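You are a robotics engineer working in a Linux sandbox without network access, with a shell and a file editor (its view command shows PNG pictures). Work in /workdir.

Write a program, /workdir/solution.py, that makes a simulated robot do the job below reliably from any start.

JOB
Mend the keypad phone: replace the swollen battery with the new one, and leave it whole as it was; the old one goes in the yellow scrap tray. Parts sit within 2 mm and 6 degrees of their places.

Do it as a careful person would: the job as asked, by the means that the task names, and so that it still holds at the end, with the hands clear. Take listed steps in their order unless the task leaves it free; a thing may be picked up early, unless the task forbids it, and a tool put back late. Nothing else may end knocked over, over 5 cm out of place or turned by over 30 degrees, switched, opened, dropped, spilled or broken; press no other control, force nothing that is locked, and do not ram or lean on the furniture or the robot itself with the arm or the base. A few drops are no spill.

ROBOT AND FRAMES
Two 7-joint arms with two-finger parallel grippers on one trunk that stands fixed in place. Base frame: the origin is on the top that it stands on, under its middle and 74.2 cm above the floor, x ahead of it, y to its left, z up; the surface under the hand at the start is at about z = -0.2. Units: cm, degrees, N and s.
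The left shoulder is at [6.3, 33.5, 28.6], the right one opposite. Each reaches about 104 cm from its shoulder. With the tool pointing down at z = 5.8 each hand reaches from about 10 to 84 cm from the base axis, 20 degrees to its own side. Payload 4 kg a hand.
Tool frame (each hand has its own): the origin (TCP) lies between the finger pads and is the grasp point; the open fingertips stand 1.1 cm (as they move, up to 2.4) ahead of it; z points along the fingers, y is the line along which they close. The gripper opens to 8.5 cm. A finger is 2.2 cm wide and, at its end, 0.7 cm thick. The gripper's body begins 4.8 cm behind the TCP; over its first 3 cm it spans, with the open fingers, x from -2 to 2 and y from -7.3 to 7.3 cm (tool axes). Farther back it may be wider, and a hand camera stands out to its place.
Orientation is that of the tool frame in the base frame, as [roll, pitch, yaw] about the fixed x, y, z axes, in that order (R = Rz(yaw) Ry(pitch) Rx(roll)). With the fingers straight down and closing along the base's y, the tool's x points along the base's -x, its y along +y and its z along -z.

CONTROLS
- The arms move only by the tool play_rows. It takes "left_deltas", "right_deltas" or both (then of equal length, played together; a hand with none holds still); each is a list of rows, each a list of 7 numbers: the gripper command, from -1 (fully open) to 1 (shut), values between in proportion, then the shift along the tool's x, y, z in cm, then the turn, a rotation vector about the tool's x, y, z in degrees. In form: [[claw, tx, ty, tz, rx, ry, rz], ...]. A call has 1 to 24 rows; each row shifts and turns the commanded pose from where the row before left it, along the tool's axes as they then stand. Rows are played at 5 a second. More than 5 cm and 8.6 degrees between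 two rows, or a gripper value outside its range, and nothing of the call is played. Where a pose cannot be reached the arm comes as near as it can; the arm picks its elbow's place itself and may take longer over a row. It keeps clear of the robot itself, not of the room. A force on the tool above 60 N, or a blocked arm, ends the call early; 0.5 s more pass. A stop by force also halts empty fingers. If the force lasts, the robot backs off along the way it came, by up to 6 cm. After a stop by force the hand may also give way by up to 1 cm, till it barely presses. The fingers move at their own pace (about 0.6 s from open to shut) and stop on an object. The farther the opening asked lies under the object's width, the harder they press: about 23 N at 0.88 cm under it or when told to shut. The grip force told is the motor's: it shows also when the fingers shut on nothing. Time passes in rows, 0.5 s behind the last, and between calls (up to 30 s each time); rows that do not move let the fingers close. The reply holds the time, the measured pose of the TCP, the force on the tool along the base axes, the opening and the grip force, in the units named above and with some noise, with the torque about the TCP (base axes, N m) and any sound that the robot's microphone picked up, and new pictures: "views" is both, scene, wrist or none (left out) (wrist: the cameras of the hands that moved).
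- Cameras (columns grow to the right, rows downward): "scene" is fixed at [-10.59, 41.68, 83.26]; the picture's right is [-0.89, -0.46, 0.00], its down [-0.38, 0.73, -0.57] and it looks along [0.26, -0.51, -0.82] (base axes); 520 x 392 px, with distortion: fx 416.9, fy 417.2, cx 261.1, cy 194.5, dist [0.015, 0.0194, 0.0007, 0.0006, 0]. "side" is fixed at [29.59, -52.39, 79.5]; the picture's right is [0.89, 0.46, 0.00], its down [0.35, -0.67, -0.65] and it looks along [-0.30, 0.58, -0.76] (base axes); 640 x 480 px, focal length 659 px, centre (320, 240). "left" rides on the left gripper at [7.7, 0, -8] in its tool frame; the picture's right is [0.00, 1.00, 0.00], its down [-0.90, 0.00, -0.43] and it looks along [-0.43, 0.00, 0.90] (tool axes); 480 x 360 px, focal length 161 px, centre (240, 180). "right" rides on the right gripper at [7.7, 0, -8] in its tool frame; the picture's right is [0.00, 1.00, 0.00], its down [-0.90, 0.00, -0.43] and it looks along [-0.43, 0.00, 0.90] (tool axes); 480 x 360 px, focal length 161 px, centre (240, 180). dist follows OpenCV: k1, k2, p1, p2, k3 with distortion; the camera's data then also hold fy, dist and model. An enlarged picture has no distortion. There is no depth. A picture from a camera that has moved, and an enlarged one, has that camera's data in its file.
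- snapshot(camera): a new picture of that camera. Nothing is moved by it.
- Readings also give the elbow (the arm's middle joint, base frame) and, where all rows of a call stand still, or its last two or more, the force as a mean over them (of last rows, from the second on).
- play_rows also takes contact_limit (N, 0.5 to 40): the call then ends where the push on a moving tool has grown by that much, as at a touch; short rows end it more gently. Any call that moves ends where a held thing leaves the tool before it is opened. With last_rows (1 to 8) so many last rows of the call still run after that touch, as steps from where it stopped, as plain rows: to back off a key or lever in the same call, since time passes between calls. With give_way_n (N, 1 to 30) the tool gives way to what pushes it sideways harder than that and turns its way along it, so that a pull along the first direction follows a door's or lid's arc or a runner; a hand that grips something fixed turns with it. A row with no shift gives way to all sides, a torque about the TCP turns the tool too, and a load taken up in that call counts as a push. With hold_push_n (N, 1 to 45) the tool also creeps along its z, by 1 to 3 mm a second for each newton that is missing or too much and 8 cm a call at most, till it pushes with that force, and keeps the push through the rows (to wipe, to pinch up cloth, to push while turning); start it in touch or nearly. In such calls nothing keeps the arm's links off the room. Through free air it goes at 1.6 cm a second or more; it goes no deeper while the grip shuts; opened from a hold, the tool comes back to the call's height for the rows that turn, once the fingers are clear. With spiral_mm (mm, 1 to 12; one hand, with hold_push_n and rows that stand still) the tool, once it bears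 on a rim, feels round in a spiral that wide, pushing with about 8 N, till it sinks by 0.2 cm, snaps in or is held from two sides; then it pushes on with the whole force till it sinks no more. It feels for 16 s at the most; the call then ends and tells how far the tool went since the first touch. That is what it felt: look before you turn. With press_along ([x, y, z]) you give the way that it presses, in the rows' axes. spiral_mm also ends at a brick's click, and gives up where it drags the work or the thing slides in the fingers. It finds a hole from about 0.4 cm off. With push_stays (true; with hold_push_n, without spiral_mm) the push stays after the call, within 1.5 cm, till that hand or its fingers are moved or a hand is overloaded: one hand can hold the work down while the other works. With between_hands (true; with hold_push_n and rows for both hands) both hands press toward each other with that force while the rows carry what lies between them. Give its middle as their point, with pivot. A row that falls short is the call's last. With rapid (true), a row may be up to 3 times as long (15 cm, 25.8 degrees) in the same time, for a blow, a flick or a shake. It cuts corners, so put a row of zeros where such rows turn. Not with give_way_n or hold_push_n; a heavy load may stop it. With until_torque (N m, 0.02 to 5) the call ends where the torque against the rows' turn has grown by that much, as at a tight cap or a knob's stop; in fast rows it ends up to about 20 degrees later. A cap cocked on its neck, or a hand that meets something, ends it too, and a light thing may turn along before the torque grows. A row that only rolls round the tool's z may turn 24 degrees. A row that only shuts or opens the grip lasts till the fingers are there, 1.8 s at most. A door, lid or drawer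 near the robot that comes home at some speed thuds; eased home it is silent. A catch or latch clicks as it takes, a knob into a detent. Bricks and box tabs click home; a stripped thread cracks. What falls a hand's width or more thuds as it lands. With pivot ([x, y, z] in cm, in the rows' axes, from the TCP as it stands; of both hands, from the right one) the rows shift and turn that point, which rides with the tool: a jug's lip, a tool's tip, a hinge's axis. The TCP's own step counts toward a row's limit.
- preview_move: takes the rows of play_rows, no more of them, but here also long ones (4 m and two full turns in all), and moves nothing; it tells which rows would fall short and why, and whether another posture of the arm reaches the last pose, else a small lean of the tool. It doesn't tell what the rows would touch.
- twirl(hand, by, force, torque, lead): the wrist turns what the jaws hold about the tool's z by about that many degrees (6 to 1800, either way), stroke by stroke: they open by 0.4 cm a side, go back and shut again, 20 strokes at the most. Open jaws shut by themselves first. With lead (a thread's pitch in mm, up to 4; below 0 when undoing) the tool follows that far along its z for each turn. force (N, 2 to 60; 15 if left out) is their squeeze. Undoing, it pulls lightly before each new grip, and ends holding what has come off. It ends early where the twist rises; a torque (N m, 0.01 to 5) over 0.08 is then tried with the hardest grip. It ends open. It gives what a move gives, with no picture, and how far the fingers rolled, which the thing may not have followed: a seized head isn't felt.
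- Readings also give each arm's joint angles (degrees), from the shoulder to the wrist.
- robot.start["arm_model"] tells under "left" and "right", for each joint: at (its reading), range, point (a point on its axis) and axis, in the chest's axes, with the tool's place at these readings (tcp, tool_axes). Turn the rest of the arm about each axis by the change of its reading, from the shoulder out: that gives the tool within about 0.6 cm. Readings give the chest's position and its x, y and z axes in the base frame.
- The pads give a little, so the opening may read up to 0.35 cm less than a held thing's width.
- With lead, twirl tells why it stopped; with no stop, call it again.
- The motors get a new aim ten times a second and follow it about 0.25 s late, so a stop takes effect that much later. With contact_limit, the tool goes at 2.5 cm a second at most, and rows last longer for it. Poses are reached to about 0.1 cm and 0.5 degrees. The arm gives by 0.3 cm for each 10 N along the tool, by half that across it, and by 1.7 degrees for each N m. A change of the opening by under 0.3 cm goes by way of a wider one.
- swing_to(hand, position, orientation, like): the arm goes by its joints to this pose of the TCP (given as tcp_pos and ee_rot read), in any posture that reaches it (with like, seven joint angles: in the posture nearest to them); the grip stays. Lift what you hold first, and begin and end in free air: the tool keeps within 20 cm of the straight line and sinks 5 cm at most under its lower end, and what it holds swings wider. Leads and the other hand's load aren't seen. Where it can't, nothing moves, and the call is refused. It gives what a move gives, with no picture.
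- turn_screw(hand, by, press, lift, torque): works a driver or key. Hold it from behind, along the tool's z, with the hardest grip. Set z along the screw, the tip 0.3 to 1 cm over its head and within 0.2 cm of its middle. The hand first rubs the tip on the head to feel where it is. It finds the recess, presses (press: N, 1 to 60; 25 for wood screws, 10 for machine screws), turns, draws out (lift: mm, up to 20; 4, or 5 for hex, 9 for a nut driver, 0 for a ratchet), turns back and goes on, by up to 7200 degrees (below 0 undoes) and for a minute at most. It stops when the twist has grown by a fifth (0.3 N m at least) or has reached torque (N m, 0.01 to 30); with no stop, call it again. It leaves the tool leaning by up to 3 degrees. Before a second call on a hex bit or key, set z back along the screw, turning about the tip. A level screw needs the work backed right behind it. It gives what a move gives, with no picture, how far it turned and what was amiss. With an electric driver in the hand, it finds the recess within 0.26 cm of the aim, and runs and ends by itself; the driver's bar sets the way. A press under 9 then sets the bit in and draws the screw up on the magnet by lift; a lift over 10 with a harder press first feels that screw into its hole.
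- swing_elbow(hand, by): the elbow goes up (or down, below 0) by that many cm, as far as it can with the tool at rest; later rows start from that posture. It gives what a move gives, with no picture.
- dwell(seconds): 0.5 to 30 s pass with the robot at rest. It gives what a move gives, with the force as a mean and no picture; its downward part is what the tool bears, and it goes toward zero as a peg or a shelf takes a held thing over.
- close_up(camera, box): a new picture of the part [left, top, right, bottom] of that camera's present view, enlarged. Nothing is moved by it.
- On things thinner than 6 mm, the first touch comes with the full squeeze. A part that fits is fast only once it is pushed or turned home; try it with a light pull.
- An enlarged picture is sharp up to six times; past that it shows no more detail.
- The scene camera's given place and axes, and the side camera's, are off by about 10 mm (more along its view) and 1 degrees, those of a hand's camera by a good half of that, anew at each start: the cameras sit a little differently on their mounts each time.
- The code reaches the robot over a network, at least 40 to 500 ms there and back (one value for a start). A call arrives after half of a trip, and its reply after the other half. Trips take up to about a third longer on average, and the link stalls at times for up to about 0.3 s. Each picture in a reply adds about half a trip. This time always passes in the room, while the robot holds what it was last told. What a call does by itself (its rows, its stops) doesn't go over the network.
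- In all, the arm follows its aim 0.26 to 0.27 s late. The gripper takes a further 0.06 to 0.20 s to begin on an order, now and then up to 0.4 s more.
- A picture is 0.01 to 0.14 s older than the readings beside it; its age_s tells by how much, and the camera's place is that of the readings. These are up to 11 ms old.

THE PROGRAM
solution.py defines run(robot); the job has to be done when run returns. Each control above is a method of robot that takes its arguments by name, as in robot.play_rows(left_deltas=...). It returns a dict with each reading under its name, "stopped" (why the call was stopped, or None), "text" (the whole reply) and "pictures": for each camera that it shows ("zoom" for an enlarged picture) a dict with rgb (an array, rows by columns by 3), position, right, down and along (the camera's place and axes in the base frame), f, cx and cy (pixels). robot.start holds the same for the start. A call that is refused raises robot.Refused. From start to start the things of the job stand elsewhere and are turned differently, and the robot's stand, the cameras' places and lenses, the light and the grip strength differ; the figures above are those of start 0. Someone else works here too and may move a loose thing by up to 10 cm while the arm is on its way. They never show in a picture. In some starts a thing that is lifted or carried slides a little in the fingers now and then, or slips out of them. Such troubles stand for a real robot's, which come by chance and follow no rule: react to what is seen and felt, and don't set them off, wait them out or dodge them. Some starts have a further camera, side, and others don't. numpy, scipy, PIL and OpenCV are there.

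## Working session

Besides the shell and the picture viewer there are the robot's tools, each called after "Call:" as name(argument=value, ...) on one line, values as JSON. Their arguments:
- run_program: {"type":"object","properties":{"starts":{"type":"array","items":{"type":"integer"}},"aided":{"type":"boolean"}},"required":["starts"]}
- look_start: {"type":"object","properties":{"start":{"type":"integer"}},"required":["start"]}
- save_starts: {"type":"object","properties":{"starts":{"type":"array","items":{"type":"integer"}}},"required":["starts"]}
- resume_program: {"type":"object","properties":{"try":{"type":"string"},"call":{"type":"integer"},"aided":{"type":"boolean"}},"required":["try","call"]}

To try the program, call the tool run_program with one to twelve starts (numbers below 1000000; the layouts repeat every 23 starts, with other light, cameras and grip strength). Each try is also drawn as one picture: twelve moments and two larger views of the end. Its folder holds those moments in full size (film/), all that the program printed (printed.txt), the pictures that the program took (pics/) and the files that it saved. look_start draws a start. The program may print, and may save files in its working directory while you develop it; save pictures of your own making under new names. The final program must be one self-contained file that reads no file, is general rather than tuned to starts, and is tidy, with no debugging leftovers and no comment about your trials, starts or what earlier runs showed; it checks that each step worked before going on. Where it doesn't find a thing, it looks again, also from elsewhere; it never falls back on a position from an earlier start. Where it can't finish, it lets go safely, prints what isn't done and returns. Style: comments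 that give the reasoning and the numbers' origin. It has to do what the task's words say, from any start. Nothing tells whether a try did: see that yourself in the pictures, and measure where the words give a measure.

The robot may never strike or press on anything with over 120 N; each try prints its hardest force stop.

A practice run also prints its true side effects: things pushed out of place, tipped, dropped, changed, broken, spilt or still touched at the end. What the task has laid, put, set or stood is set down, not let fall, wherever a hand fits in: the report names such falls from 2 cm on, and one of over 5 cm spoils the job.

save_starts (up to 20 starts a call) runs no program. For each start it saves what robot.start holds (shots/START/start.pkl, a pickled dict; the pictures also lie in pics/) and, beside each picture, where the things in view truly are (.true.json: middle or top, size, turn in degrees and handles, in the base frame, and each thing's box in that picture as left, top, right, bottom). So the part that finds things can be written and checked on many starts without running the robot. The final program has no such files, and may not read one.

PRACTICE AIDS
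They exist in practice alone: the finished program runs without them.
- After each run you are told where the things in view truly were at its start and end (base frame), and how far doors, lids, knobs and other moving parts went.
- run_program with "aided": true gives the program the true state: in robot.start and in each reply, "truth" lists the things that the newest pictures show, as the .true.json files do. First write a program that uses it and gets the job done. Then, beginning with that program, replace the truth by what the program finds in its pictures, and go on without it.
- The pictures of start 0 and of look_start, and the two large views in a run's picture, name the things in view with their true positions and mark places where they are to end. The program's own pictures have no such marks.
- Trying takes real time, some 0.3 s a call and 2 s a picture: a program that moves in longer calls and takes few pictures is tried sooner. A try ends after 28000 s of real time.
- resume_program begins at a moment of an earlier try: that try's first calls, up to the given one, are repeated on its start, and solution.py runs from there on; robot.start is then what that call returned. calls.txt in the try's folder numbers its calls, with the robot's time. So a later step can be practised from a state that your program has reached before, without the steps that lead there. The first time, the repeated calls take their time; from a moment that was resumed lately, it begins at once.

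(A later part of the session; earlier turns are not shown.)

```bash
cd /workdir; cat src/a_head.py src/a_kinds.py src/b_vision.py
```

```text
"""Mend the keypad phone: cover off, swollen battery to the tray, new one in, cover on.

The cover only comes off while the body is held down, and the two hands fit side by side
only in a small region ahead of the trunk. So the phone is slid there first and put back
at the end. Everything is measured with the hand cameras, which are first calibrated on
the phone. Units are cm, degrees and N; poses are 4x4 matrices in the base frame.
"""
import functools
import itertools
from dataclasses import dataclass

import cv2
import numpy as np
from scipy.optimize import least_squares
from scipy.spatial.transform import Rotation

UP = np.array([0.0, 0.0, 1.0])


class GiveUp(Exception):
    """The job cannot be taken further."""


class Setback(Exception):
    """One attempt at a step failed; the step may be tried again after a new look."""


class Dropped(Setback):
    def __init__(self, kind, pose):
        super().__init__(f'the {kind.name} slipped out of the fingers')
        self.kind, self.pose = kind, pose


# ---------------------------------------------------------------- geometry

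def pose_of(x=0.0, y=0.0, z=0.0, roll=0.0, pitch=0.0, yaw=0.0):
    pose = np.eye(4)
    pose[:3, :3] = Rotation.from_euler('xyz', [roll, pitch, yaw], degrees=True).as_matrix()
    pose[:3, 3] = x, y, z
    return pose


def apply(pose, points):
    return np.asarray(points, float) @ pose[:3, :3].T + pose[:3, 3]


def heading(pose):
    return np.degrees(np.arctan2(pose[1, 0], pose[0, 0]))


def tilt(pose):
    return np.degrees(np.arccos(np.clip(pose[2, 2], -1, 1)))


def wrap(angle):
    return (angle + 180) % 360 - 180


def apart(a, b):
    """Level distance and turn between two poses."""
    return np.linalg.norm(a[:2, 3] - b[:2, 3]), abs(wrap(heading(a) - heading(b)))


def ramp(value, zero, one):
    return np.clip((value - zero) / (one - zero), 0, 1)


def box_corners(low, high):
    return np.array(list(itertools.product(*zip(low, high))), float)


def box_distance(points, low, high):
    """Signed distance of points from a box with edges along the axes."""
    out = np.maximum(np.asarray(low) - points, points - np.asarray(high))
    return np.linalg.norm(np.maximum(out, 0), axis=-1) + np.minimum(out.max(axis=-1), 0)


def rounded_block(x_range, width, radii, rings):
    """Corners of a convex block: a rectangle whose -x and +x ends are rounded by the two
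    radii, repeated at each (height, inset) ring."""
    points = []
    for (z, inset), (end, side) in itertools.product(rings, itertools.product((0, 1), (-1, 1))):
        way, radius = 2 * end - 1, max(radii[end], inset)
        for angle in np.radians([0, 22.5, 45, 67.5, 90]):
            points.append([x_range[end] - way * (radius - (radius - inset) * np.cos(angle)),
                           side * (width / 2 - radius + (radius - inset) * np.sin(angle)), z])
    return np.array(points)


# ---------------------------------------------------------------- the hand's shape

def finger_reach(gap):
    """How far the fingertips stand ahead of the TCP; they swing forward as they close."""
    return float(np.interp(gap, [0, 2, 3.4, 4.6, 5.6, 7, 8.5], [2.4, 2.4, 2.33, 2.17, 1.97, 1.6, 1.1]))


def hand_boxes(gap):
    """Boxes round the hand in the tool frame: the gripper first, then what is mounted on it."""
    pad, tip = gap / 2, finger_reach(gap)
    finger = [((-1.1, pad, tip - 1), (1.1, pad + 0.7, tip)),
              ((-1.1, pad, tip - 4), (1.1, pad + 1.3, tip - 0.6)),
              ((-1.5, pad, tip - 6.2), (1.5, pad + 3.5, tip - 4.2)),
              ((-1.3, 2, -8.6), (1.3, 6.3 + 0.09 * gap, tip - 6.2))]
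    mirrored = [((low[0], -high[1], low[2]), (high[0], -low[1], high[2])) for low, high in finger]
    gripper = finger + mirrored + [((-2, -4.3, -10.7), (2, 4.3, -4.8))]
    mounted = [((-5.7, -1.8, -12.5), (-3.2, 1.8, -8.6)),
               ((3.5, -1.4, -13), (10, 1.4, -8)),
               ((3, -4.6, -17.2), (7.9, 4.6, -14.5)),
               ((-3.5, -3.5, -25), (3.5, 3.5, -10.7))]
    return gripper, mounted


# ---------------------------------------------------------------- the things

@dataclass(eq=False)
class Kind:
    """A thing's own frame lies under its middle, with x along it, away from the lens or contacts."""
    name: str
    size: tuple
    colour: str = ''      # the map in which it stands out
    blocks: tuple = ()    # convex pieces that give its outline
    signs: tuple = ()     # (colour, spots, +1 or -1, bound): its share there is over or under the bound
    tips: float = 0.0     # height of the fingertips over its underside when it is gripped
    grips: tuple = ()     # (shift along x, lean) of the hand, best first

    @property
    def box(self):
        return np.multiply(self.size, (-0.5, -0.5, 0)), np.multiply(self.size, (0.5, 0.5, 1))

    def footprint(self, margin=0.0):
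        length, width = self.size[0] / 2 + margin, self.size[1] / 2 + margin
        return patch((-length, length), (-width, width), 0, 9)


def patch(x_range, y_range, z, count=7):
    return np.array(list(itertools.product(np.linspace(*x_range, count), np.linspace(*y_range, count), [z])))


def grips(shifts, leans):
    return tuple(sorted(itertools.product(shifts, leans), key=lambda g: abs(g[0]) / max(shifts) + abs(g[1]) / 20))


# Sizes and features as measured on the parts in calibrated close-ups.
LENS_RING = np.array([[-4.17 + 0.36 * np.cos(a), 0.36 * np.sin(a), 1.7] for a in np.arange(12) * np.pi / 6])
PHONE_GRIPS = grips((0, 2, -2, 3.2, -3.2, 4.2, -4.2), (0, 12, -12, 22, -22, 32, -32))
PART_GRIPS = grips((0, 1.2, -1.2), (0, 12, -12, 22, -22))
BATTERY_BLOCK = rounded_block((-2.35, 2.65), 3.4, (0.05, 0.1), [(0, 0), (0.55, 0), (0.6, 0.05)])

PHONE = Kind('phone', (10.8, 4.6, 1.7), 'red',
             (rounded_block((-5.43, 5.43), 4.65, (0.7, 0.7), [(0, 0.6), (0.6, 0), (1.62, 0), (1.7, 0.08)]),),
             (('red', patch((-1.5, 4.5), (-1.7, 1.7), 1.7), 1, 0.6), ('red', LENS_RING, -1, 0.65)),
             0.3, PHONE_GRIPS)
OPEN_PHONE = Kind('open phone', (10.8, 4.6, 1.7), 'solid',
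                  (rounded_block((-5.43, 5.43), 4.65, (0.7, 0.7), [(0, 0.6), (0.6, 0), (0.9, 0)]),
                   rounded_block((-5.43, -2.2), 4.65, (0.7, 0.7), [(0.6, 0), (1.55, 0), (1.7, 0.15)])),
                  (('red', patch((-4.9, -2.7), (-1.7, 1.7), 1.7), 1, 0.6),
                   ('red', patch((0, 4.5), (-1.5, 1.5), 1.3), -1, 0.5)),
                  0.2, PHONE_GRIPS)
COVER = Kind('cover', (7.6, 4.6, 0.8), 'red',
             (rounded_block((-3.8, 3.83), 4.65, (0.15, 0.7), [(0, 0), (0.72, 0), (0.8, 0.08)]),),
             (('red', patch((-3.3, 3.3), (-1.8, 1.8), 0.8), 1, 0.75),),
             0.2, grips((0, 1.5, -1.5, 2.5, -2.5), (0, 12, -12, 22, -22)))
NEW_BATTERY = Kind('new battery', (5.3, 3.4, 0.6), 'white', (BATTERY_BLOCK,),
                   (('white', patch((-2, 2.3), (-1.4, 1.4), 0.6, 15), 1, 0.4),
                    ('gold', patch((-2.55, -2.45), (0.35, 1.3), 0.6), 1, 0.15)),
                   0.15, PART_GRIPS)
OLD_BATTERY = Kind('swollen battery', (5.3, 3.4, 0.65), 'grey', (BATTERY_BLOCK,),
                   (('grey', patch((-2, 2.3), (-1.4, 1.4), 0.6, 15), 1, 0.4),
                    ('gold', patch((0.9, 2.1), (-1.3, -0.4), 0.6), 1, 0.4)),
                   0.15, PART_GRIPS)
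TRAY = Kind('scrap tray', (12.5, 10.0, 3.0), 'yellow',
            (rounded_block((-6.25, 6.25), 10, (1, 1), [(0, 0.3), (3, 0)]),),
            (('yellow', patch((-5, 5), (-4, 4), 2), 1, 0.45),))

# Where the parts sit in the phone's frame.
BAY = pose_of(1.45, 0, 0.9)
COVER_SEAT = pose_of(1.6, 0, 0.9)
TRAY_FLOOR = 0.4


# ---------------------------------------------------------------- seeing

# How far a thing may be off a guess (x, y, z, roll, pitch, yaw in its own axes).
LOOSE = (2, 2, 1, 8, 8, 10)
LEVEL = (2, 2, 1e-3, 1e-3, 1e-3, 10)
GRIPPED = (1, 0.3, 0.3, 2, 6, 2)


def camera_pose(picture):
    return np.vstack([np.column_stack([picture[key] for key in ('right', 'down', 'along', 'position')]), [0, 0, 0, 1]])


class View:
    """One picture of a hand camera, sorted into the colours that tell the things apart."""

    def __init__(self, picture, tool, gap, mount):
        self.given = camera_pose(picture)
        self.focal, self.centre = picture['f'], np.array([picture['cx'], picture['cy']], float)
        self.tool, self.gap = tool, gap
        self.colours = self.sort_colours(cv2.GaussianBlur(picture['rgb'].astype(np.float32), (0, 0), 0.7))
        self.set_mount(mount)

    @staticmethod
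    def sort_colours(rgb):
        """Maps from 0 to 1. The teal mat, (0.65, 1, 1.05) in white light, is the reference
        that takes out brightness and colour cast."""
        teal = (rgb[..., 1:].min(axis=2) > 1.2 * rgb[..., 0]) & (rgb[..., 1] > 25)
        mat = np.median(rgb[teal], axis=0) if teal.mean() > 0.005 else np.float32([72, 111, 116])
        r, g, b = np.moveaxis(rgb / mat * np.float32([0.65, 1, 1.05]), 2, 0) + 0.02
        warm, blue, light = (r - g) / (r + g), b / g, (r + g + b) / 3
        # warm is -0.2 on the mat, 0 on grey and over 0.2 on the phone; blue is 1 on all of
        # these, 0.7 on the wooden bench and 0.4 on the tray; light is 0.7 on the grey pad.
        neutral = ramp(abs(warm), 0.12, 0.06) * ramp(blue, 0.72, 0.85)
        return dict(teal=ramp(warm, -0.08, -0.15) * ramp(blue, 0.85, 0.95),
                    solid=ramp(warm, -0.19, 0.05) * ramp(blue, 0.72, 0.85),
                    red=ramp(warm, -0.1, 0.25) * ramp(blue, 0.72, 0.85),
                    yellow=ramp(blue, 0.65, 0.48) * ramp(warm, -0.02, 0.04),
                    gold=ramp(blue, 0.92, 0.7) * ramp(warm, 0.25, 0.15) * ramp(light, 0.4, 0.6),
                    white=neutral * ramp(light, 0.7, 1.3),
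                    grey=neutral * ramp(light, 0.4, 0.75))

    def set_mount(self, mount):
        """mount is the camera's true pose in its given one. Also marks what the gripper hides."""
        self.camera = self.given @ mount
        self.open = np.ones(self.colours['red'].shape, np.float32)
        for low, high in hand_boxes(self.gap)[0]:
            corners = apply(self.tool, box_corners(np.subtract(low, 0.15), np.add(high, 0.15)))
            cv2.fillConvexPoly(self.open, cv2.convexHull(self.project(corners).astype(np.int32)), 0.0)

    def hide(self, kind, pose):
        """Marks what a thing in the foreground hides."""
        corners = apply(pose, box_corners(kind.box[0] - 0.15, kind.box[1] + 0.15))
        cv2.fillConvexPoly(self.open, cv2.convexHull(self.project(corners).astype(np.int32)), 0.0)

    def project(self, points, camera=None):
        camera = self.camera if camera is None else camera
        local = (points - camera[:3, 3]) @ camera[:3, :3]
        return self.centre + self.focal * local[..., :2] / np.maximum(local[..., 2:], 0.5)

    @staticmethod
    def sample(image, pixels):
        """Pixel coordinates count from the picture's corner, OpenCV's from the first pixel's middle."""
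        return cv2.remap(image, (pixels - 0.5).astype(np.float32), None, cv2.INTER_LINEAR)

    def share(self, colour, pose, spots):
        """Mean of a colour over spots of a thing; nan where they cannot be seen."""
        pixels = self.project(apply(pose, spots))[None]
        seen = self.sample(self.open, pixels) > 0.99
        return float(self.sample(self.colours[colour], pixels)[seen].mean()) if seen.mean() > 0.3 else np.nan

    def shows(self, kind, pose):
        """By how much the least clear of the kind's signs is met there; below 0 where one is not."""
        margins = [sense * (self.share(colour, pose, spots) - bound) for colour, spots, sense, bound in kind.signs]
        return float(np.nan_to_num(margins, nan=-1).min())

    def outline(self, kind, pose):
        """Points on the thing, 0.2 cm apart, that form its outline here, and the outline's normals."""
        flat = [self.project(apply(pose, block)).astype(np.float32) for block in kind.blocks]
        hulls = [cv2.convexHull(pixels, returnPoints=False)[:, 0] for pixels in flat]
        points, normals = [], []
        for block, pixels, hull in zip(kind.blocks, flat, hulls):
            others = [p[h] for p, h in zip(flat, hulls) if p is not pixels]
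            for a, b in zip(hull, np.roll(hull, -1)):
                du, dv = pixels[b] - pixels[a]
                count = round(np.linalg.norm(block[b] - block[a]) / 0.2)
                for part in (np.arange(count) + 0.5) / max(count, 1):
                    pixel = tuple(map(float, pixels[a] + part * (pixels[b] - pixels[a])))
                    if all(cv2.pointPolygonTest(other, pixel, True) < -0.5 for other in others):
                        points.append(block[a] + part * (block[b] - block[a]))
                        normals.append(np.array([dv, -du]) / np.hypot(du, dv))
        return np.array(points), np.array(normals)

    def edge_marks(self, kind, pose, reach):
        """For each outline point the place, within reach (cm), where the thing's colour ends."""
        points, normals = self.outline(kind, pose)
        scale = self.focal / np.linalg.norm(pose[:3, 3] - self.camera[:3, 3])
        span = max(reach * scale, 2.5)
        steps = np.arange(-span - 2, span + 2.1, 0.5)
        lines = self.project(apply(pose, points))[:, None] + steps[:, None] * normals[:, None]
        colour, seen = self.sample(self.colours[kind.colour], lines), self.sample(self.open, lines) > 0.99
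        fall = (colour[:, :-8] - colour[:, 8:]) * seen[:, :-8] * seen[:, 8:]
        best = np.argmax(fall * (1 - 0.3 * (steps[4:-4] / span) ** 2), axis=1)
        rows = np.arange(len(points))
        # The edge is the centre of the fall over the four pixels round the steepest place.
        drops = np.maximum(-np.diff(colour[rows[:, None], best[:, None] + np.arange(9)]), 0) + 1e-9
        shift = steps[best] + drops @ (0.25 + 0.5 * np.arange(8)) / drops.sum(axis=1)
        good = fall[rows, best] > 0.3
        pixels = self.project(apply(pose, points)) + shift[:, None] * normals
        return Marks(points[good], pixels[good], normals[good] / scale, int(seen[:, len(steps) // 2].sum()))

    def search(self, kind, height, area, count=3):
        """Best places for the thing's top, a rectangle of its colour with none round it, in a
        map of the area (x0, y0, x1, y1) at that height."""
        cell, (length, width) = 0.2, kind.size[:2]
        xs, ys = np.arange(area[0] - 7, area[2] + 7, cell), np.arange(area[1] - 7, area[3] + 7, cell)
        pixels = self.project(np.dstack([*np.meshgrid(xs, ys), np.full((len(ys), len(xs)), height)]))
        seen = self.sample(self.open, pixels)
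        colour = self.sample(self.colours[kind.colour], pixels) * seen
        half = int((np.hypot(length, width) / 2 + 1.2) / cell)
        u, v = np.meshgrid(*[cell * np.arange(-half, half + 1)] * 2)
        scores, turns = [], np.arange(0, 180, 6)
        for c, s in zip(np.cos(np.radians(turns)), np.sin(np.radians(turns))):
            beyond = np.maximum(abs(c * u + s * v) - length / 2, abs(c * v - s * u) - width / 2)
            means = []
            for part in (beyond < 0, (beyond > 0.2) & (beyond < 1)):
                kernel = (part / part.sum()).astype(np.float32)
                means.append(cv2.filter2D(colour, -1, kernel) / np.maximum(cv2.filter2D(seen, -1, kernel), 0.6))
            scores.append(means[0] - means[1])
        x, y = np.meshgrid(xs, ys)
        turn = turns[np.argmax(scores, axis=0)]
        score = np.max(scores, axis=0) * ((x >= area[0]) & (x <= area[2]) & (y >= area[1]) & (y <= area[3]))
        for _ in range(count):
            at = np.unravel_index(score.argmax(), score.shape)
            if score[at] < 0.25:
                return
            yield pose_of(x[at], y[at], height - kind.size[2], yaw=turn[at])
            score[np.hypot(x - x[at], y - y[at]) < 2] = 0


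@dataclass
class Marks:
    """Edges found in one view; the normals are scaled so that misses come out in cm."""
    points: np.ndarray
    pixels: np.ndarray
    normals: np.ndarray
    looked_for: int

    def misses(self, view, pose, camera=None):
        return ((view.project(apply(pose, self.points), camera) - self.pixels) * self.normals).sum(axis=1)


def solve(misses, spread, scatter):
    """Least squares in which misses far over scatter (cm) count little and the unknowns are
    expected within their spread. Misses along an edge go together, hence the weight of a third."""
    def terms(x):
        miss = misses(x * spread) / scatter
        return np.r_[np.sign(miss) * np.sqrt(np.log1p(miss ** 2)) / 3, x]
    return least_squares(terms, np.zeros(len(spread)), method='lm', max_nfev=200).x * spread


def fit(kind, guess, views, spread, reach=0.8):
    """Draws the thing's outline onto the edges in the views. spread tells how far it may be off
    the guess, in its own axes. Returns the pose and the share of the outline that matches."""
    pose = guess
    for reach in (reach, reach / 2, 0.2, 0.12):
        marks = [view.edge_marks(kind, pose, reach) for view in views]
        if sum(len(m.points) for m in marks) < 15:
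            return guess, 0.0

        def misses(change):
            return np.concatenate([m.misses(v, guess @ pose_of(*change)) for m, v in zip(marks, views)])
        change = solve(misses, np.array(spread, float), reach / 3)
        pose = guess @ pose_of(*change)
    return pose, (abs(misses(change)) < 0.1).sum() / max(sum(m.looked_for for m in marks), 40)


def calibrate(kind, views, poses):
    """The camera's mounting error, from views of one thing that lies flat on the mat; poses
    are the fits to the single views. Returns it, the thing's pose and the worst view's misfit."""
    # The cameras sit some 0.5 cm and 0.5 degrees off; the thing's place is left free.
    spread = np.array([0.7] * 3 + [0.7] * 3 + [5, 5, 10])
    for _ in range(2):
        marks = [view.edge_marks(kind, pose, 0.15) for view, pose in zip(views, poses)]

        def unpack(x):
            return pose_of(*x[:6]), pose_of(*(poses[0][:2, 3] + x[6:8]), yaw=heading(poses[0]) + x[8])

        def misses(x):
            mount, pose = unpack(x)
            return [m.misses(view, pose, view.given @ mount) for m, view in zip(marks, views)]
        x = least_squares(lambda x: np.r_[np.concatenate(misses(x)), 0.1 * x / spread], np.zeros(9),
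                          loss='soft_l1', f_scale=0.05).x
        (mount, pose), misfit = unpack(x), max(np.percentile(abs(m), 75) if len(m) else 1 for m in misses(x))
        poses = [pose] * len(views)
        for view in views:
            view.set_mount(mount)
    return mount, pose, misfit


def recognise(kind, guess, view):
    """The thing's pose if the view shows it within some 3 cm of the guess, else None."""
    x, y, z = guess[:3, 3]
    starts = itertools.chain([guess], view.search(kind, z + kind.size[2], (x - 3, y - 3, x + 3, y + 3)))
    for start in starts:
        # The outline is much the same either way round; where the signs are too, the guess decides.
        ways = sorted([start, start @ pose_of(yaw=180)], key=lambda way: apart(way, guess)[1])
        fits = [fit(kind, way, [view], LOOSE) for way in ways]
        clearness = [view.shows(kind, pose) if match > 0.6 else -1 for pose, match in fits]
        pose, match = fits[clearness[1] > max(clearness[0] + 0.15, 0)]
        if match > 0.6 and view.shows(kind, pose) > 0:
            level, level_match = fit(kind, pose_of(*pose[:2, 3], yaw=heading(pose)), [view], LEVEL)
            on_mat = abs(pose[2, 3]) < 0.4 and tilt(pose) < 6 and level_match > match - 0.1
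            return level if on_mat else pose
    return None


def find_mat(view):
    """The mat's extent (x0, y0, x1, y1): the largest teal patch of the bench."""
    x, y = np.meshgrid(np.arange(-15, 45, 0.25), np.arange(-45, 45, 0.25))
    teal = view.sample(view.colours['teal'], view.project(np.dstack([x, y, 0 * x]))) > 0.5
    count, labels = cv2.connectedComponents(cv2.morphologyEx(teal.astype(np.uint8), cv2.MORPH_CLOSE, np.ones((3, 3))))
    if count < 2:
        raise GiveUp('the work mat is not in sight')
    mat = labels == 1 + np.bincount(labels[labels > 0] - 1).argmax()
    return x[mat].min(), y[mat].min(), np.percentile(x[mat], 99.5), y[mat].max()
```

```bash
cd /workdir; cat src/c_arm.py src/d_plan.py
```

```text
# ---------------------------------------------------------------- moving
# A stance is a tool pose as [x, y, z, roll, pitch, yaw] with the yaw not wrapped, so that
# blending two stances turns the wrist the way that stays within its range.

UPPER_ARM, FOREARM, WRIST_TO_TCP = 42.1, 31.4, 31.0
APPROACH = 6.0    # from this far back the camera sees a thing whole between the open fingers


def stance_axes(stances):
    return Rotation.from_euler('xyz', np.asarray(stances)[..., 3:], degrees=True).as_matrix()


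def backed(stance, distance=APPROACH):
    """The stance drawn back along the fingers."""
    return stance - np.r_[distance * stance_axes(stance)[:, 2], 0, 0, 0]


def raised(stance, height):
    return stance + np.r_[height * UP, 0, 0, 0]


def blend(stances, step=1.5, turn=8.0):
    """The way through the stances, in steps of at most so many cm and degrees."""
    way = [stances[0]]
    for a, b in zip(stances, stances[1:]):
        count = np.ceil(max(np.linalg.norm(b[:3] - a[:3]) / step, abs(b[3:] - a[3:]).sum() / turn))
        way.extend(np.linspace(a, b, int(count) + 1)[1:])
    return np.array(way)


class Link:
    """The robot with its newest readings and the sounds heard since they were last cleared."""

    def __init__(self, robot):
        self.robot, self.readings, self.heard = robot, robot.start, ''

    def call(self, control, **arguments):
        try:
            reply = getattr(self.robot, control)(**arguments)
        except self.robot.Refused as refusal:
            raise Setback(f'{control} was refused: {refusal}') from refusal
        if 'left_tcp_pos' in reply:
            self.readings = reply
        self.heard += ' '.join(line for line in reply['text'].splitlines() if 'heard' in line)
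        return reply


class Arm:
    def __init__(self, link, name):
        self.link, self.name = link, name
        self.side = 1 if name == 'left' else -1
        self.shoulder = np.array([6.0, 33.0 * self.side, 28.6])
        self.opening = 8.5
        self.held = None      # the kind between the fingers
        self.grip = None      # the tool's pose in that thing's frame
        self.lens = link.readings['pictures'][name]
        self.camera_in_tool = np.linalg.inv(self.tool) @ camera_pose(self.lens)
        self.mount, self.calibrated = np.eye(4), False

    def reading(self, name):
        return np.array(self.link.readings[f'{self.name}_{name}'], float)

    @property
    def tool(self):
        return pose_of(*self.reading('tcp_pos'), *self.reading('ee_rot'))

    @property
    def stance(self):
        return self.stance_for(self.tool, self.reading('joint angles')[6])

    def azimuth(self, wrist):
        return np.degrees(np.arctan2(wrist[..., 1] - self.shoulder[1], wrist[..., 0] - self.shoulder[0]))

    def stance_for(self, tool, last_joint=0.0):
        """The stance of a tool pose, with the last joint within half a turn of last_joint. With the
        elbow up, that joint stands at the angle between azimuth and yaw, less 4 degrees."""
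        roll, pitch, yaw = Rotation.from_matrix(tool[:3, :3]).as_euler('xyz', degrees=True)
        middle = self.azimuth(apply(tool, -WRIST_TO_TCP * UP)) - self.side * (last_joint + 4)
        return np.r_[tool[:3, 3], roll % 360, pitch, middle + wrap(yaw - middle)]

    def postures(self, stances):
        """Joint angles with the elbow straight up; the forearm's roll is left at 0."""
        axes = stance_axes(stances)
        wrist = stances[:, :3] - WRIST_TO_TCP * axes[:, :, 2]
        span = np.linalg.norm(wrist - self.shoulder, axis=1)
        inner = np.arccos(np.clip((UPPER_ARM ** 2 + span ** 2 - FOREARM ** 2) / (2 * UPPER_ARM * span), -1, 1))
        bend = np.arccos(np.clip((span ** 2 - UPPER_ARM ** 2 - FOREARM ** 2) / (2 * UPPER_ARM * FOREARM), -1, 1))
        slope = np.arccos((wrist[:, 2] - self.shoulder[2]) / span) - inner
        azimuth = self.azimuth(wrist)
        out = np.column_stack([np.cos(np.radians(azimuth)), np.sin(np.radians(azimuth)), 0 * span])
        forearm = np.einsum('ni,nij->nj', out * np.sin(slope + bend)[:, None] + np.outer(np.cos(slope + bend), UP), axes)
        twist = stances[:, 5] - azimuth
        twist += wrap(np.degrees(np.arctan2(forearm[:, 1], forearm[:, 0])) - twist)
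        return np.column_stack([-self.side * azimuth, np.degrees(slope), 0 * span, np.degrees(bend), 0 * span,
                                np.degrees(np.arccos(np.clip(forearm[:, 2], -1, 1))), -self.side * twist - 4])

    def reaches(self, stances):
        """The elbow bends to 145 degrees. Past 150 on the last joint the arm swings its elbow out
        instead, which clears the wall behind the bench for some 25 degrees more."""
        angles = self.postures(np.atleast_2d(stances))
        return bool(((angles[:, 3:] >= [20, 0, 10, -150]) & (angles[:, 3:] <= [142, 0, 110, 176])).all())

    def swing(self, stance):
        """By the joints to a stance in free air; this also brings the arm into its elbow-up posture."""
        reply = self.link.call('swing_to', hand=self.name, position=stance[:3].tolist(),
                               orientation=wrap(stance[3:]).tolist(), like=self.postures(stance[None])[0].tolist())
        if reply['stopped']:
            raise Setback(f"the {self.name} arm was stopped: {reply['stopped']}")

    def play(self, steps, **options):
        """Plays the steps; True if they ended at a touch."""
        rows = [[1 - self.opening / 4.25, *map(float, step)] for step in steps]
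        for first in range(0, len(rows), 24):
            stopped = self.link.call('play_rows', **{f'{self.name}_deltas': rows[first:first + 24]}, **options)['stopped']
            if self.held and not self.grips(self.held):
                kind, self.held = self.held, None
                raise Dropped(kind, self.tool @ np.linalg.inv(self.grip))
            if stopped and not options:
                raise Setback(f'the {self.name} arm was stopped: {stopped}')
            if stopped:
                return True
        return False

    def follow(self, stances, step=3.0, touch=None):
        """Goes through the stances by step cm a row. With touch (N) it ends where it meets something."""
        poses = [pose_of(*stance) for stance in blend([self.stance, *stances], step)]
        changes = [np.linalg.inv(a) @ b for a, b in zip(poses, poses[1:])]
        steps = [[*change[:3, 3], *Rotation.from_matrix(change[:3, :3]).as_rotvec(degrees=True)] for change in changes]
        touched = self.play(steps, **({'contact_limit': touch} if touch else {}))
        if not touched and np.linalg.norm(self.stance[:3] - stances[-1][:3]) > 1.5:
            raise Setback(f'the {self.name} arm fell short of its aim')
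        return touched

    def settle(self, stance, tolerance=0.07):
        """The joints stick by about 0.1 cm; damped corrections work that off."""
        for _ in range(6):
            error = stance - self.stance
            if abs(error[:3]).max() < tolerance and abs(error[3:]).max() < 0.6:
                return
            self.follow([self.stance + error * (1 if abs(error[:3]).max() > 0.3 else 0.7)], step=0.5)

    def lower(self, stance, force=4.0):
        """Feels straight down to the stance and up to 0.4 cm past it, steering out sideways drift
        as it goes. Returns how far over the stance it touched; -inf if it touched nothing."""
        unloaded = self.reading('force')[2]
        for _ in range(25):
            height = self.stance[2] - stance[2]
            if height < -0.4:
                break
            aim = self.stance + 0.7 * (stance - self.stance)
            aim[2] = self.stance[2] - max(0.3, height - 0.9)
            if self.follow([aim], step=0.12, touch=force) or self.reading('force')[2] - unloaded > force:
                return self.stance[2] - stance[2]
        return -np.inf

    def nudge(self, shift):
        """A small slow shift along the base axes. Against something firm, 0.1 cm makes about 3 N."""
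        count = int(np.ceil(np.linalg.norm(shift) / 0.1))
        self.play([[*np.array(shift) @ self.tool[:3, :3] / count, 0, 0, 0]] * count)

    def open(self, gap):
        self.held = None
        if abs(gap - self.opening) > 0.05:
            self.opening = gap
            self.play([[0] * 6])

    def close_on(self, kind, grip):
        """Asking for 1 cm under the width gives the full squeeze."""
        self.opening = kind.size[1] - 1.0
        self.play([[0] * 6] * 2)
        if not self.grips(kind):
            raise Setback(f"the fingers closed to {self.reading('finger_gap')} cm, not on the {kind.name}")
        self.held, self.grip = kind, grip

    def grips(self, kind):
        return abs(self.reading('finger_gap') - kind.size[1]) < 0.45 and self.reading('finger_force') > 5

    def look(self, kind=None, pose=None, margin=2.5):
        """The whole view, or a close-up of a thing at that pose; None if that is out of the view."""
        height, width = self.lens['rgb'].shape[:2]
        middle, half = np.array([width, height]) / 2, width / 2
        if kind is not None:
            corners = apply(pose, box_corners(kind.box[0] - [margin, margin, 0], kind.box[1] + [margin, margin, 0]))
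            local = apply(np.linalg.inv(self.tool @ self.camera_in_tool @ self.mount), corners)
            pixels = self.lens['f'] * local[:, :2] / np.maximum(local[:, 2:], 1) + [self.lens['cx'], self.lens['cy']]
            middle = (pixels.min(axis=0) + pixels.max(axis=0)) / 2
            half = np.clip((np.ptp(pixels, axis=0) * [1, width / height]).max() / 2, width / 12, width / 2)
        halves = np.array([half, half * height / width])
        middle = np.clip(middle, halves, [width, height] - halves)
        box = [int(round(edge)) for edge in (*(middle - halves), *(middle + halves))]
        picture = self.link.call('close_up', camera=self.name, box=box)['pictures']['zoom']
        return View(picture, self.tool, self.reading('finger_gap'), self.mount)


# ---------------------------------------------------------------- planning

# The robot's own trunk: the plate that juts out over the mat and the mast on it, then the
# pedestal and the arms' feet as (x, y, radius, top).
TRUNK_BOXES = [((-11, -2.8, 6.8), (8.3, 2.8, 9.8)), ((-11, -2.2, 9), (2.2, 2.2, 70))]
TRUNK_COLUMNS = [(0, 0, 5.4, 8), (6, 33, 4.8, 36), (6, -33, 4.8, 36)]
ROOMY, TIGHT = 0.7, 0.15    # clearances that a plan should have, and must have


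@functools.cache
def hand_points(gap):
    """Points on the hand's surface, closer together on its small parts."""
    points = []
    for low, high in sum(hand_boxes(gap), []):
        spacing = 0.8 if np.subtract(high, low).max() < 4 else 1.8
        grid = np.array(list(itertools.product(*[np.linspace(a, b, int((b - a) / spacing) + 2) for a, b in zip(low, high)])))
        points.append(grid[box_distance(grid, low, high) > -1e-6])
    return np.vstack(points)


def carried(stances, points):
    """Points of the tool frame at each of the stances."""
    return np.einsum('nij,mj->nmi', stance_axes(stances), points) + stances[:, None, :3]


def grip_pose(kind, shift, lean, turn=0, tips=None):
    """The tool in the thing's frame, gripping across it. The lower corner of the 2.2 cm wide
    fingertips comes to the height tips."""
    height = (kind.tips if tips is None else tips) + 1.1 * abs(np.sin(np.radians(lean)))
    return pose_of(shift, 0, height, 180, lean, turn) @ pose_of(z=-finger_reach(kind.size[1]))


def open_gap(kind):
    return kind.size[1] + 1.1


# Taking the cover off. The right hand grips its far half with the tips just over the seam, which
# is 0.9 cm up. The left leans in from beyond the lens, its tips either side of the lens on the
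# phone's top; that leaves 1.5 cm between the hands.
PULL_GRIP = grip_pose(PHONE, 3.0, 0, tips=1.1)
HOLDER = pose_of(-3.7, 0, 1.7, 180, 33, 180) @ pose_of(-1.1, 0, -2.4)
HOLDER_GAP = 1.6


@dataclass
class Move:
    arm: Arm
    grip: np.ndarray
    goal: np.ndarray


class Bench:
    """What lies where, and which moves have room."""

    def __init__(self, mat):
        self.mat = mat
        self.lies = {}

    def beneath(self, pose):
        """The things that a part at this pose lies in or on. The tray is hollow, so it never counts."""
        return [kind for kind, there in self.lies.items() if kind is not TRAY
                and box_distance(apply(np.linalg.inv(there), pose[:3, 3])[:2], kind.box[0][:2], kind.box[1][:2]) < 0]

    def distance(self, kind, points, level=False):
        local = apply(np.linalg.inv(self.lies[kind]), points)
        outside = box_distance(local[..., :2], kind.box[0][:2], kind.box[1][:2])
        if level:
            return outside
        if kind is TRAY:
            outside = abs(outside + 0.3) - 0.3
        over = local[..., 2] - kind.size[2]
        return np.hypot(np.maximum(outside, 0), np.maximum(over, 0)) + np.minimum(np.maximum(outside, over), 0)

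    def fixed_distance(self, points):
        """Distance from the trunk and from the leaflet, which leans back by 35 degrees from behind
        the mat. Both are known to about 0.4 cm."""
        x, y, z = np.moveaxis(points, -1, 0)
        distances = [box_distance(points, *box).min() for box in TRUNK_BOXES]
        distances += [np.maximum(np.hypot(x - a, y - b) - radius, z - top).min() for a, b, radius, top in TRUNK_COLUMNS]
        return min(*distances, (0.82 * (self.mat[2] + 0.3 - x) + 0.57 * z).min()) - 0.4

    def room(self, arm, stances, gap, but=()):
        """The hand's least clearance on the way through the stances; -inf if out of reach."""
        way = blend(stances, 2.0, 15.0)
        if not arm.reaches(way):
            return -np.inf
        points = carried(way, hand_points(round(float(gap), 1))).reshape(-1, 3)
        low = points[points[:, 2] < points[:, 2].min() + 5]
        other_hand = box_distance(points * [1, -arm.side, 1], PARK[:3] - [7, 8, 2], PARK[:3] + [11, 8, 40]).min()
        return min(self.fixed_distance(points), other_hand,
                   *[self.distance(kind, low).min() for kind in self.lies if kind not in but])

    def room_to_grip(self, arm, kind, pose, grip):
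        stance = arm.stance_for(pose @ grip)
        return self.room(arm, [backed(stance), stance], open_gap(kind), [kind, *self.beneath(pose)])

    def is_free(self, kind, pose, margin):
        """Whether the thing could lie flat on the mat there with that margin to all others."""
        spots = apply(pose, kind.footprint())
        on_mat = (spots[:, :2] > self.mat[:2]).all() and (spots[:, :2] < self.mat[2:]).all()
        return (on_mat and self.fixed_distance(spots) > -0.4
                and all(self.distance(other, spots, level=True).min() > margin for other in self.lies if other is not kind))

    def free_places(self, kind, near, margin, turns):
        """Free places on the mat, nearest first; 20 degrees of turn count as 1 cm."""
        xs, ys = np.arange(self.mat[0], self.mat[2], 1.0), np.arange(self.mat[1], self.mat[3], 1.0)
        places = sorted(itertools.product(xs, ys, turns),
                        key=lambda p: np.hypot(p[0] - near[0, 3], p[1] - near[1, 3]) + abs(p[2]) / 20)
        for x, y, turn in places:
            if all(self.distance(other, np.array([x, y, 0]), level=True) > margin + kind.size[1] / 2
                   for other in self.lies if other is not kind):
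                pose = pose_of(x, y, yaw=heading(near) + turn)
                if self.is_free(kind, pose, margin):
                    yield pose

    def route(self, arm, kind, grip, start, end):
        """A carry from one stance to above another, or None. It stays just 0.6 cm over whatever
        is below, so that a part that slips lands flat and close by."""
        underside = apply(np.linalg.inv(grip), kind.footprint(margin=1.5))
        bends = [np.r_[x, y, (start + end)[2:] / 2] for x in (17, 19.5, 14) for y in np.linspace(start[1], end[1], 3)]
        routes = []
        for stances in [[start, end]] + [[start, bend, end] for bend in bends]:
            way = blend(stances, 1.0)
            points = carried(way, underside)
            below = np.zeros(len(way))
            for other, there in self.lies.items():
                if other is not kind:
                    over = self.distance(other, points, level=True).min(axis=1) < 0.3
                    below = np.maximum(below, over * (there[2, 3] + other.size[2]))
            lowest = carried(way, apply(np.linalg.inv(grip), kind.footprint()))[..., 2].min(axis=1)
            below[0] = max(below[0], lowest[0])
            along = np.r_[0, np.cumsum(np.linalg.norm(np.diff(way[:, :2], axis=0), axis=1))]
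            height = (below - abs(along - along[:, None])).max(axis=1) + 0.6
            way[:, 2] += height - lowest
            routes.append((along[-1] + 3 * height.max(), way))
        routes.sort(key=lambda route: route[0])
        rooms = []
        for _, way in routes:
            rooms.append(self.room(arm, way, kind.size[1], self.lies))
            if rooms[-1] > min(ROOMY, self.room(arm, way[:1], kind.size[1], self.lies) - 0.05,
                               self.room(arm, way[-1:], kind.size[1], self.lies) - 0.05) and rooms[-1] > 0:
                return way
        return routes[np.argmax(rooms)][1] if max(rooms) > 0 else None

    def can_carry(self, arm, kind, grip, start, goal, wanted):
        return (self.room_to_grip(arm, kind, goal, grip) > wanted
                and self.route(arm, kind, grip, start, arm.stance_for(goal @ grip)) is not None)

    def plan(self, kind, goals, arms, grips=None):
        """The first grip and goal for which a hand has room at both ends and between, or None."""
        pose, goals = self.lies[kind], list(goals)
        choices = [(arm, grip_pose(kind, shift, lean, turn))
                   for shift, lean in grips or kind.grips for arm in arms for turn in (0, 180)]
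        for wanted in (ROOMY, TIGHT):
            for arm, grip in choices:
                if self.room_to_grip(arm, kind, pose, grip) > wanted:
                    for goal in goals:
                        if self.can_carry(arm, kind, grip, arm.stance_for(pose @ grip), goal, wanted):
                            return Move(arm, grip, goal)
        return None

    def free_way(self, arm, goal):
        """A way for the empty hand: straight if that is clear, else higher and by the mat's middle."""
        start, gap = arm.stance, arm.opening
        ways = [[start, goal]]
        for rise in (0, 5, 10):
            top = max(start[2], goal[2]) + rise
            up, over = raised(start, top - start[2]), raised(goal, top - goal[2])
            ways += [[start, up, over, goal], [start, up, np.r_[18, (up + over)[1:] / 2], over, goal]]
        wanted = min(1.5, self.room(arm, [start], gap), self.room(arm, [goal], gap)) - 0.1
        for way in ways:
            if self.room(arm, way, gap) >= wanted:
                return way[1:]
        raise Setback(f'there is no free way for the {arm.name} hand')
```

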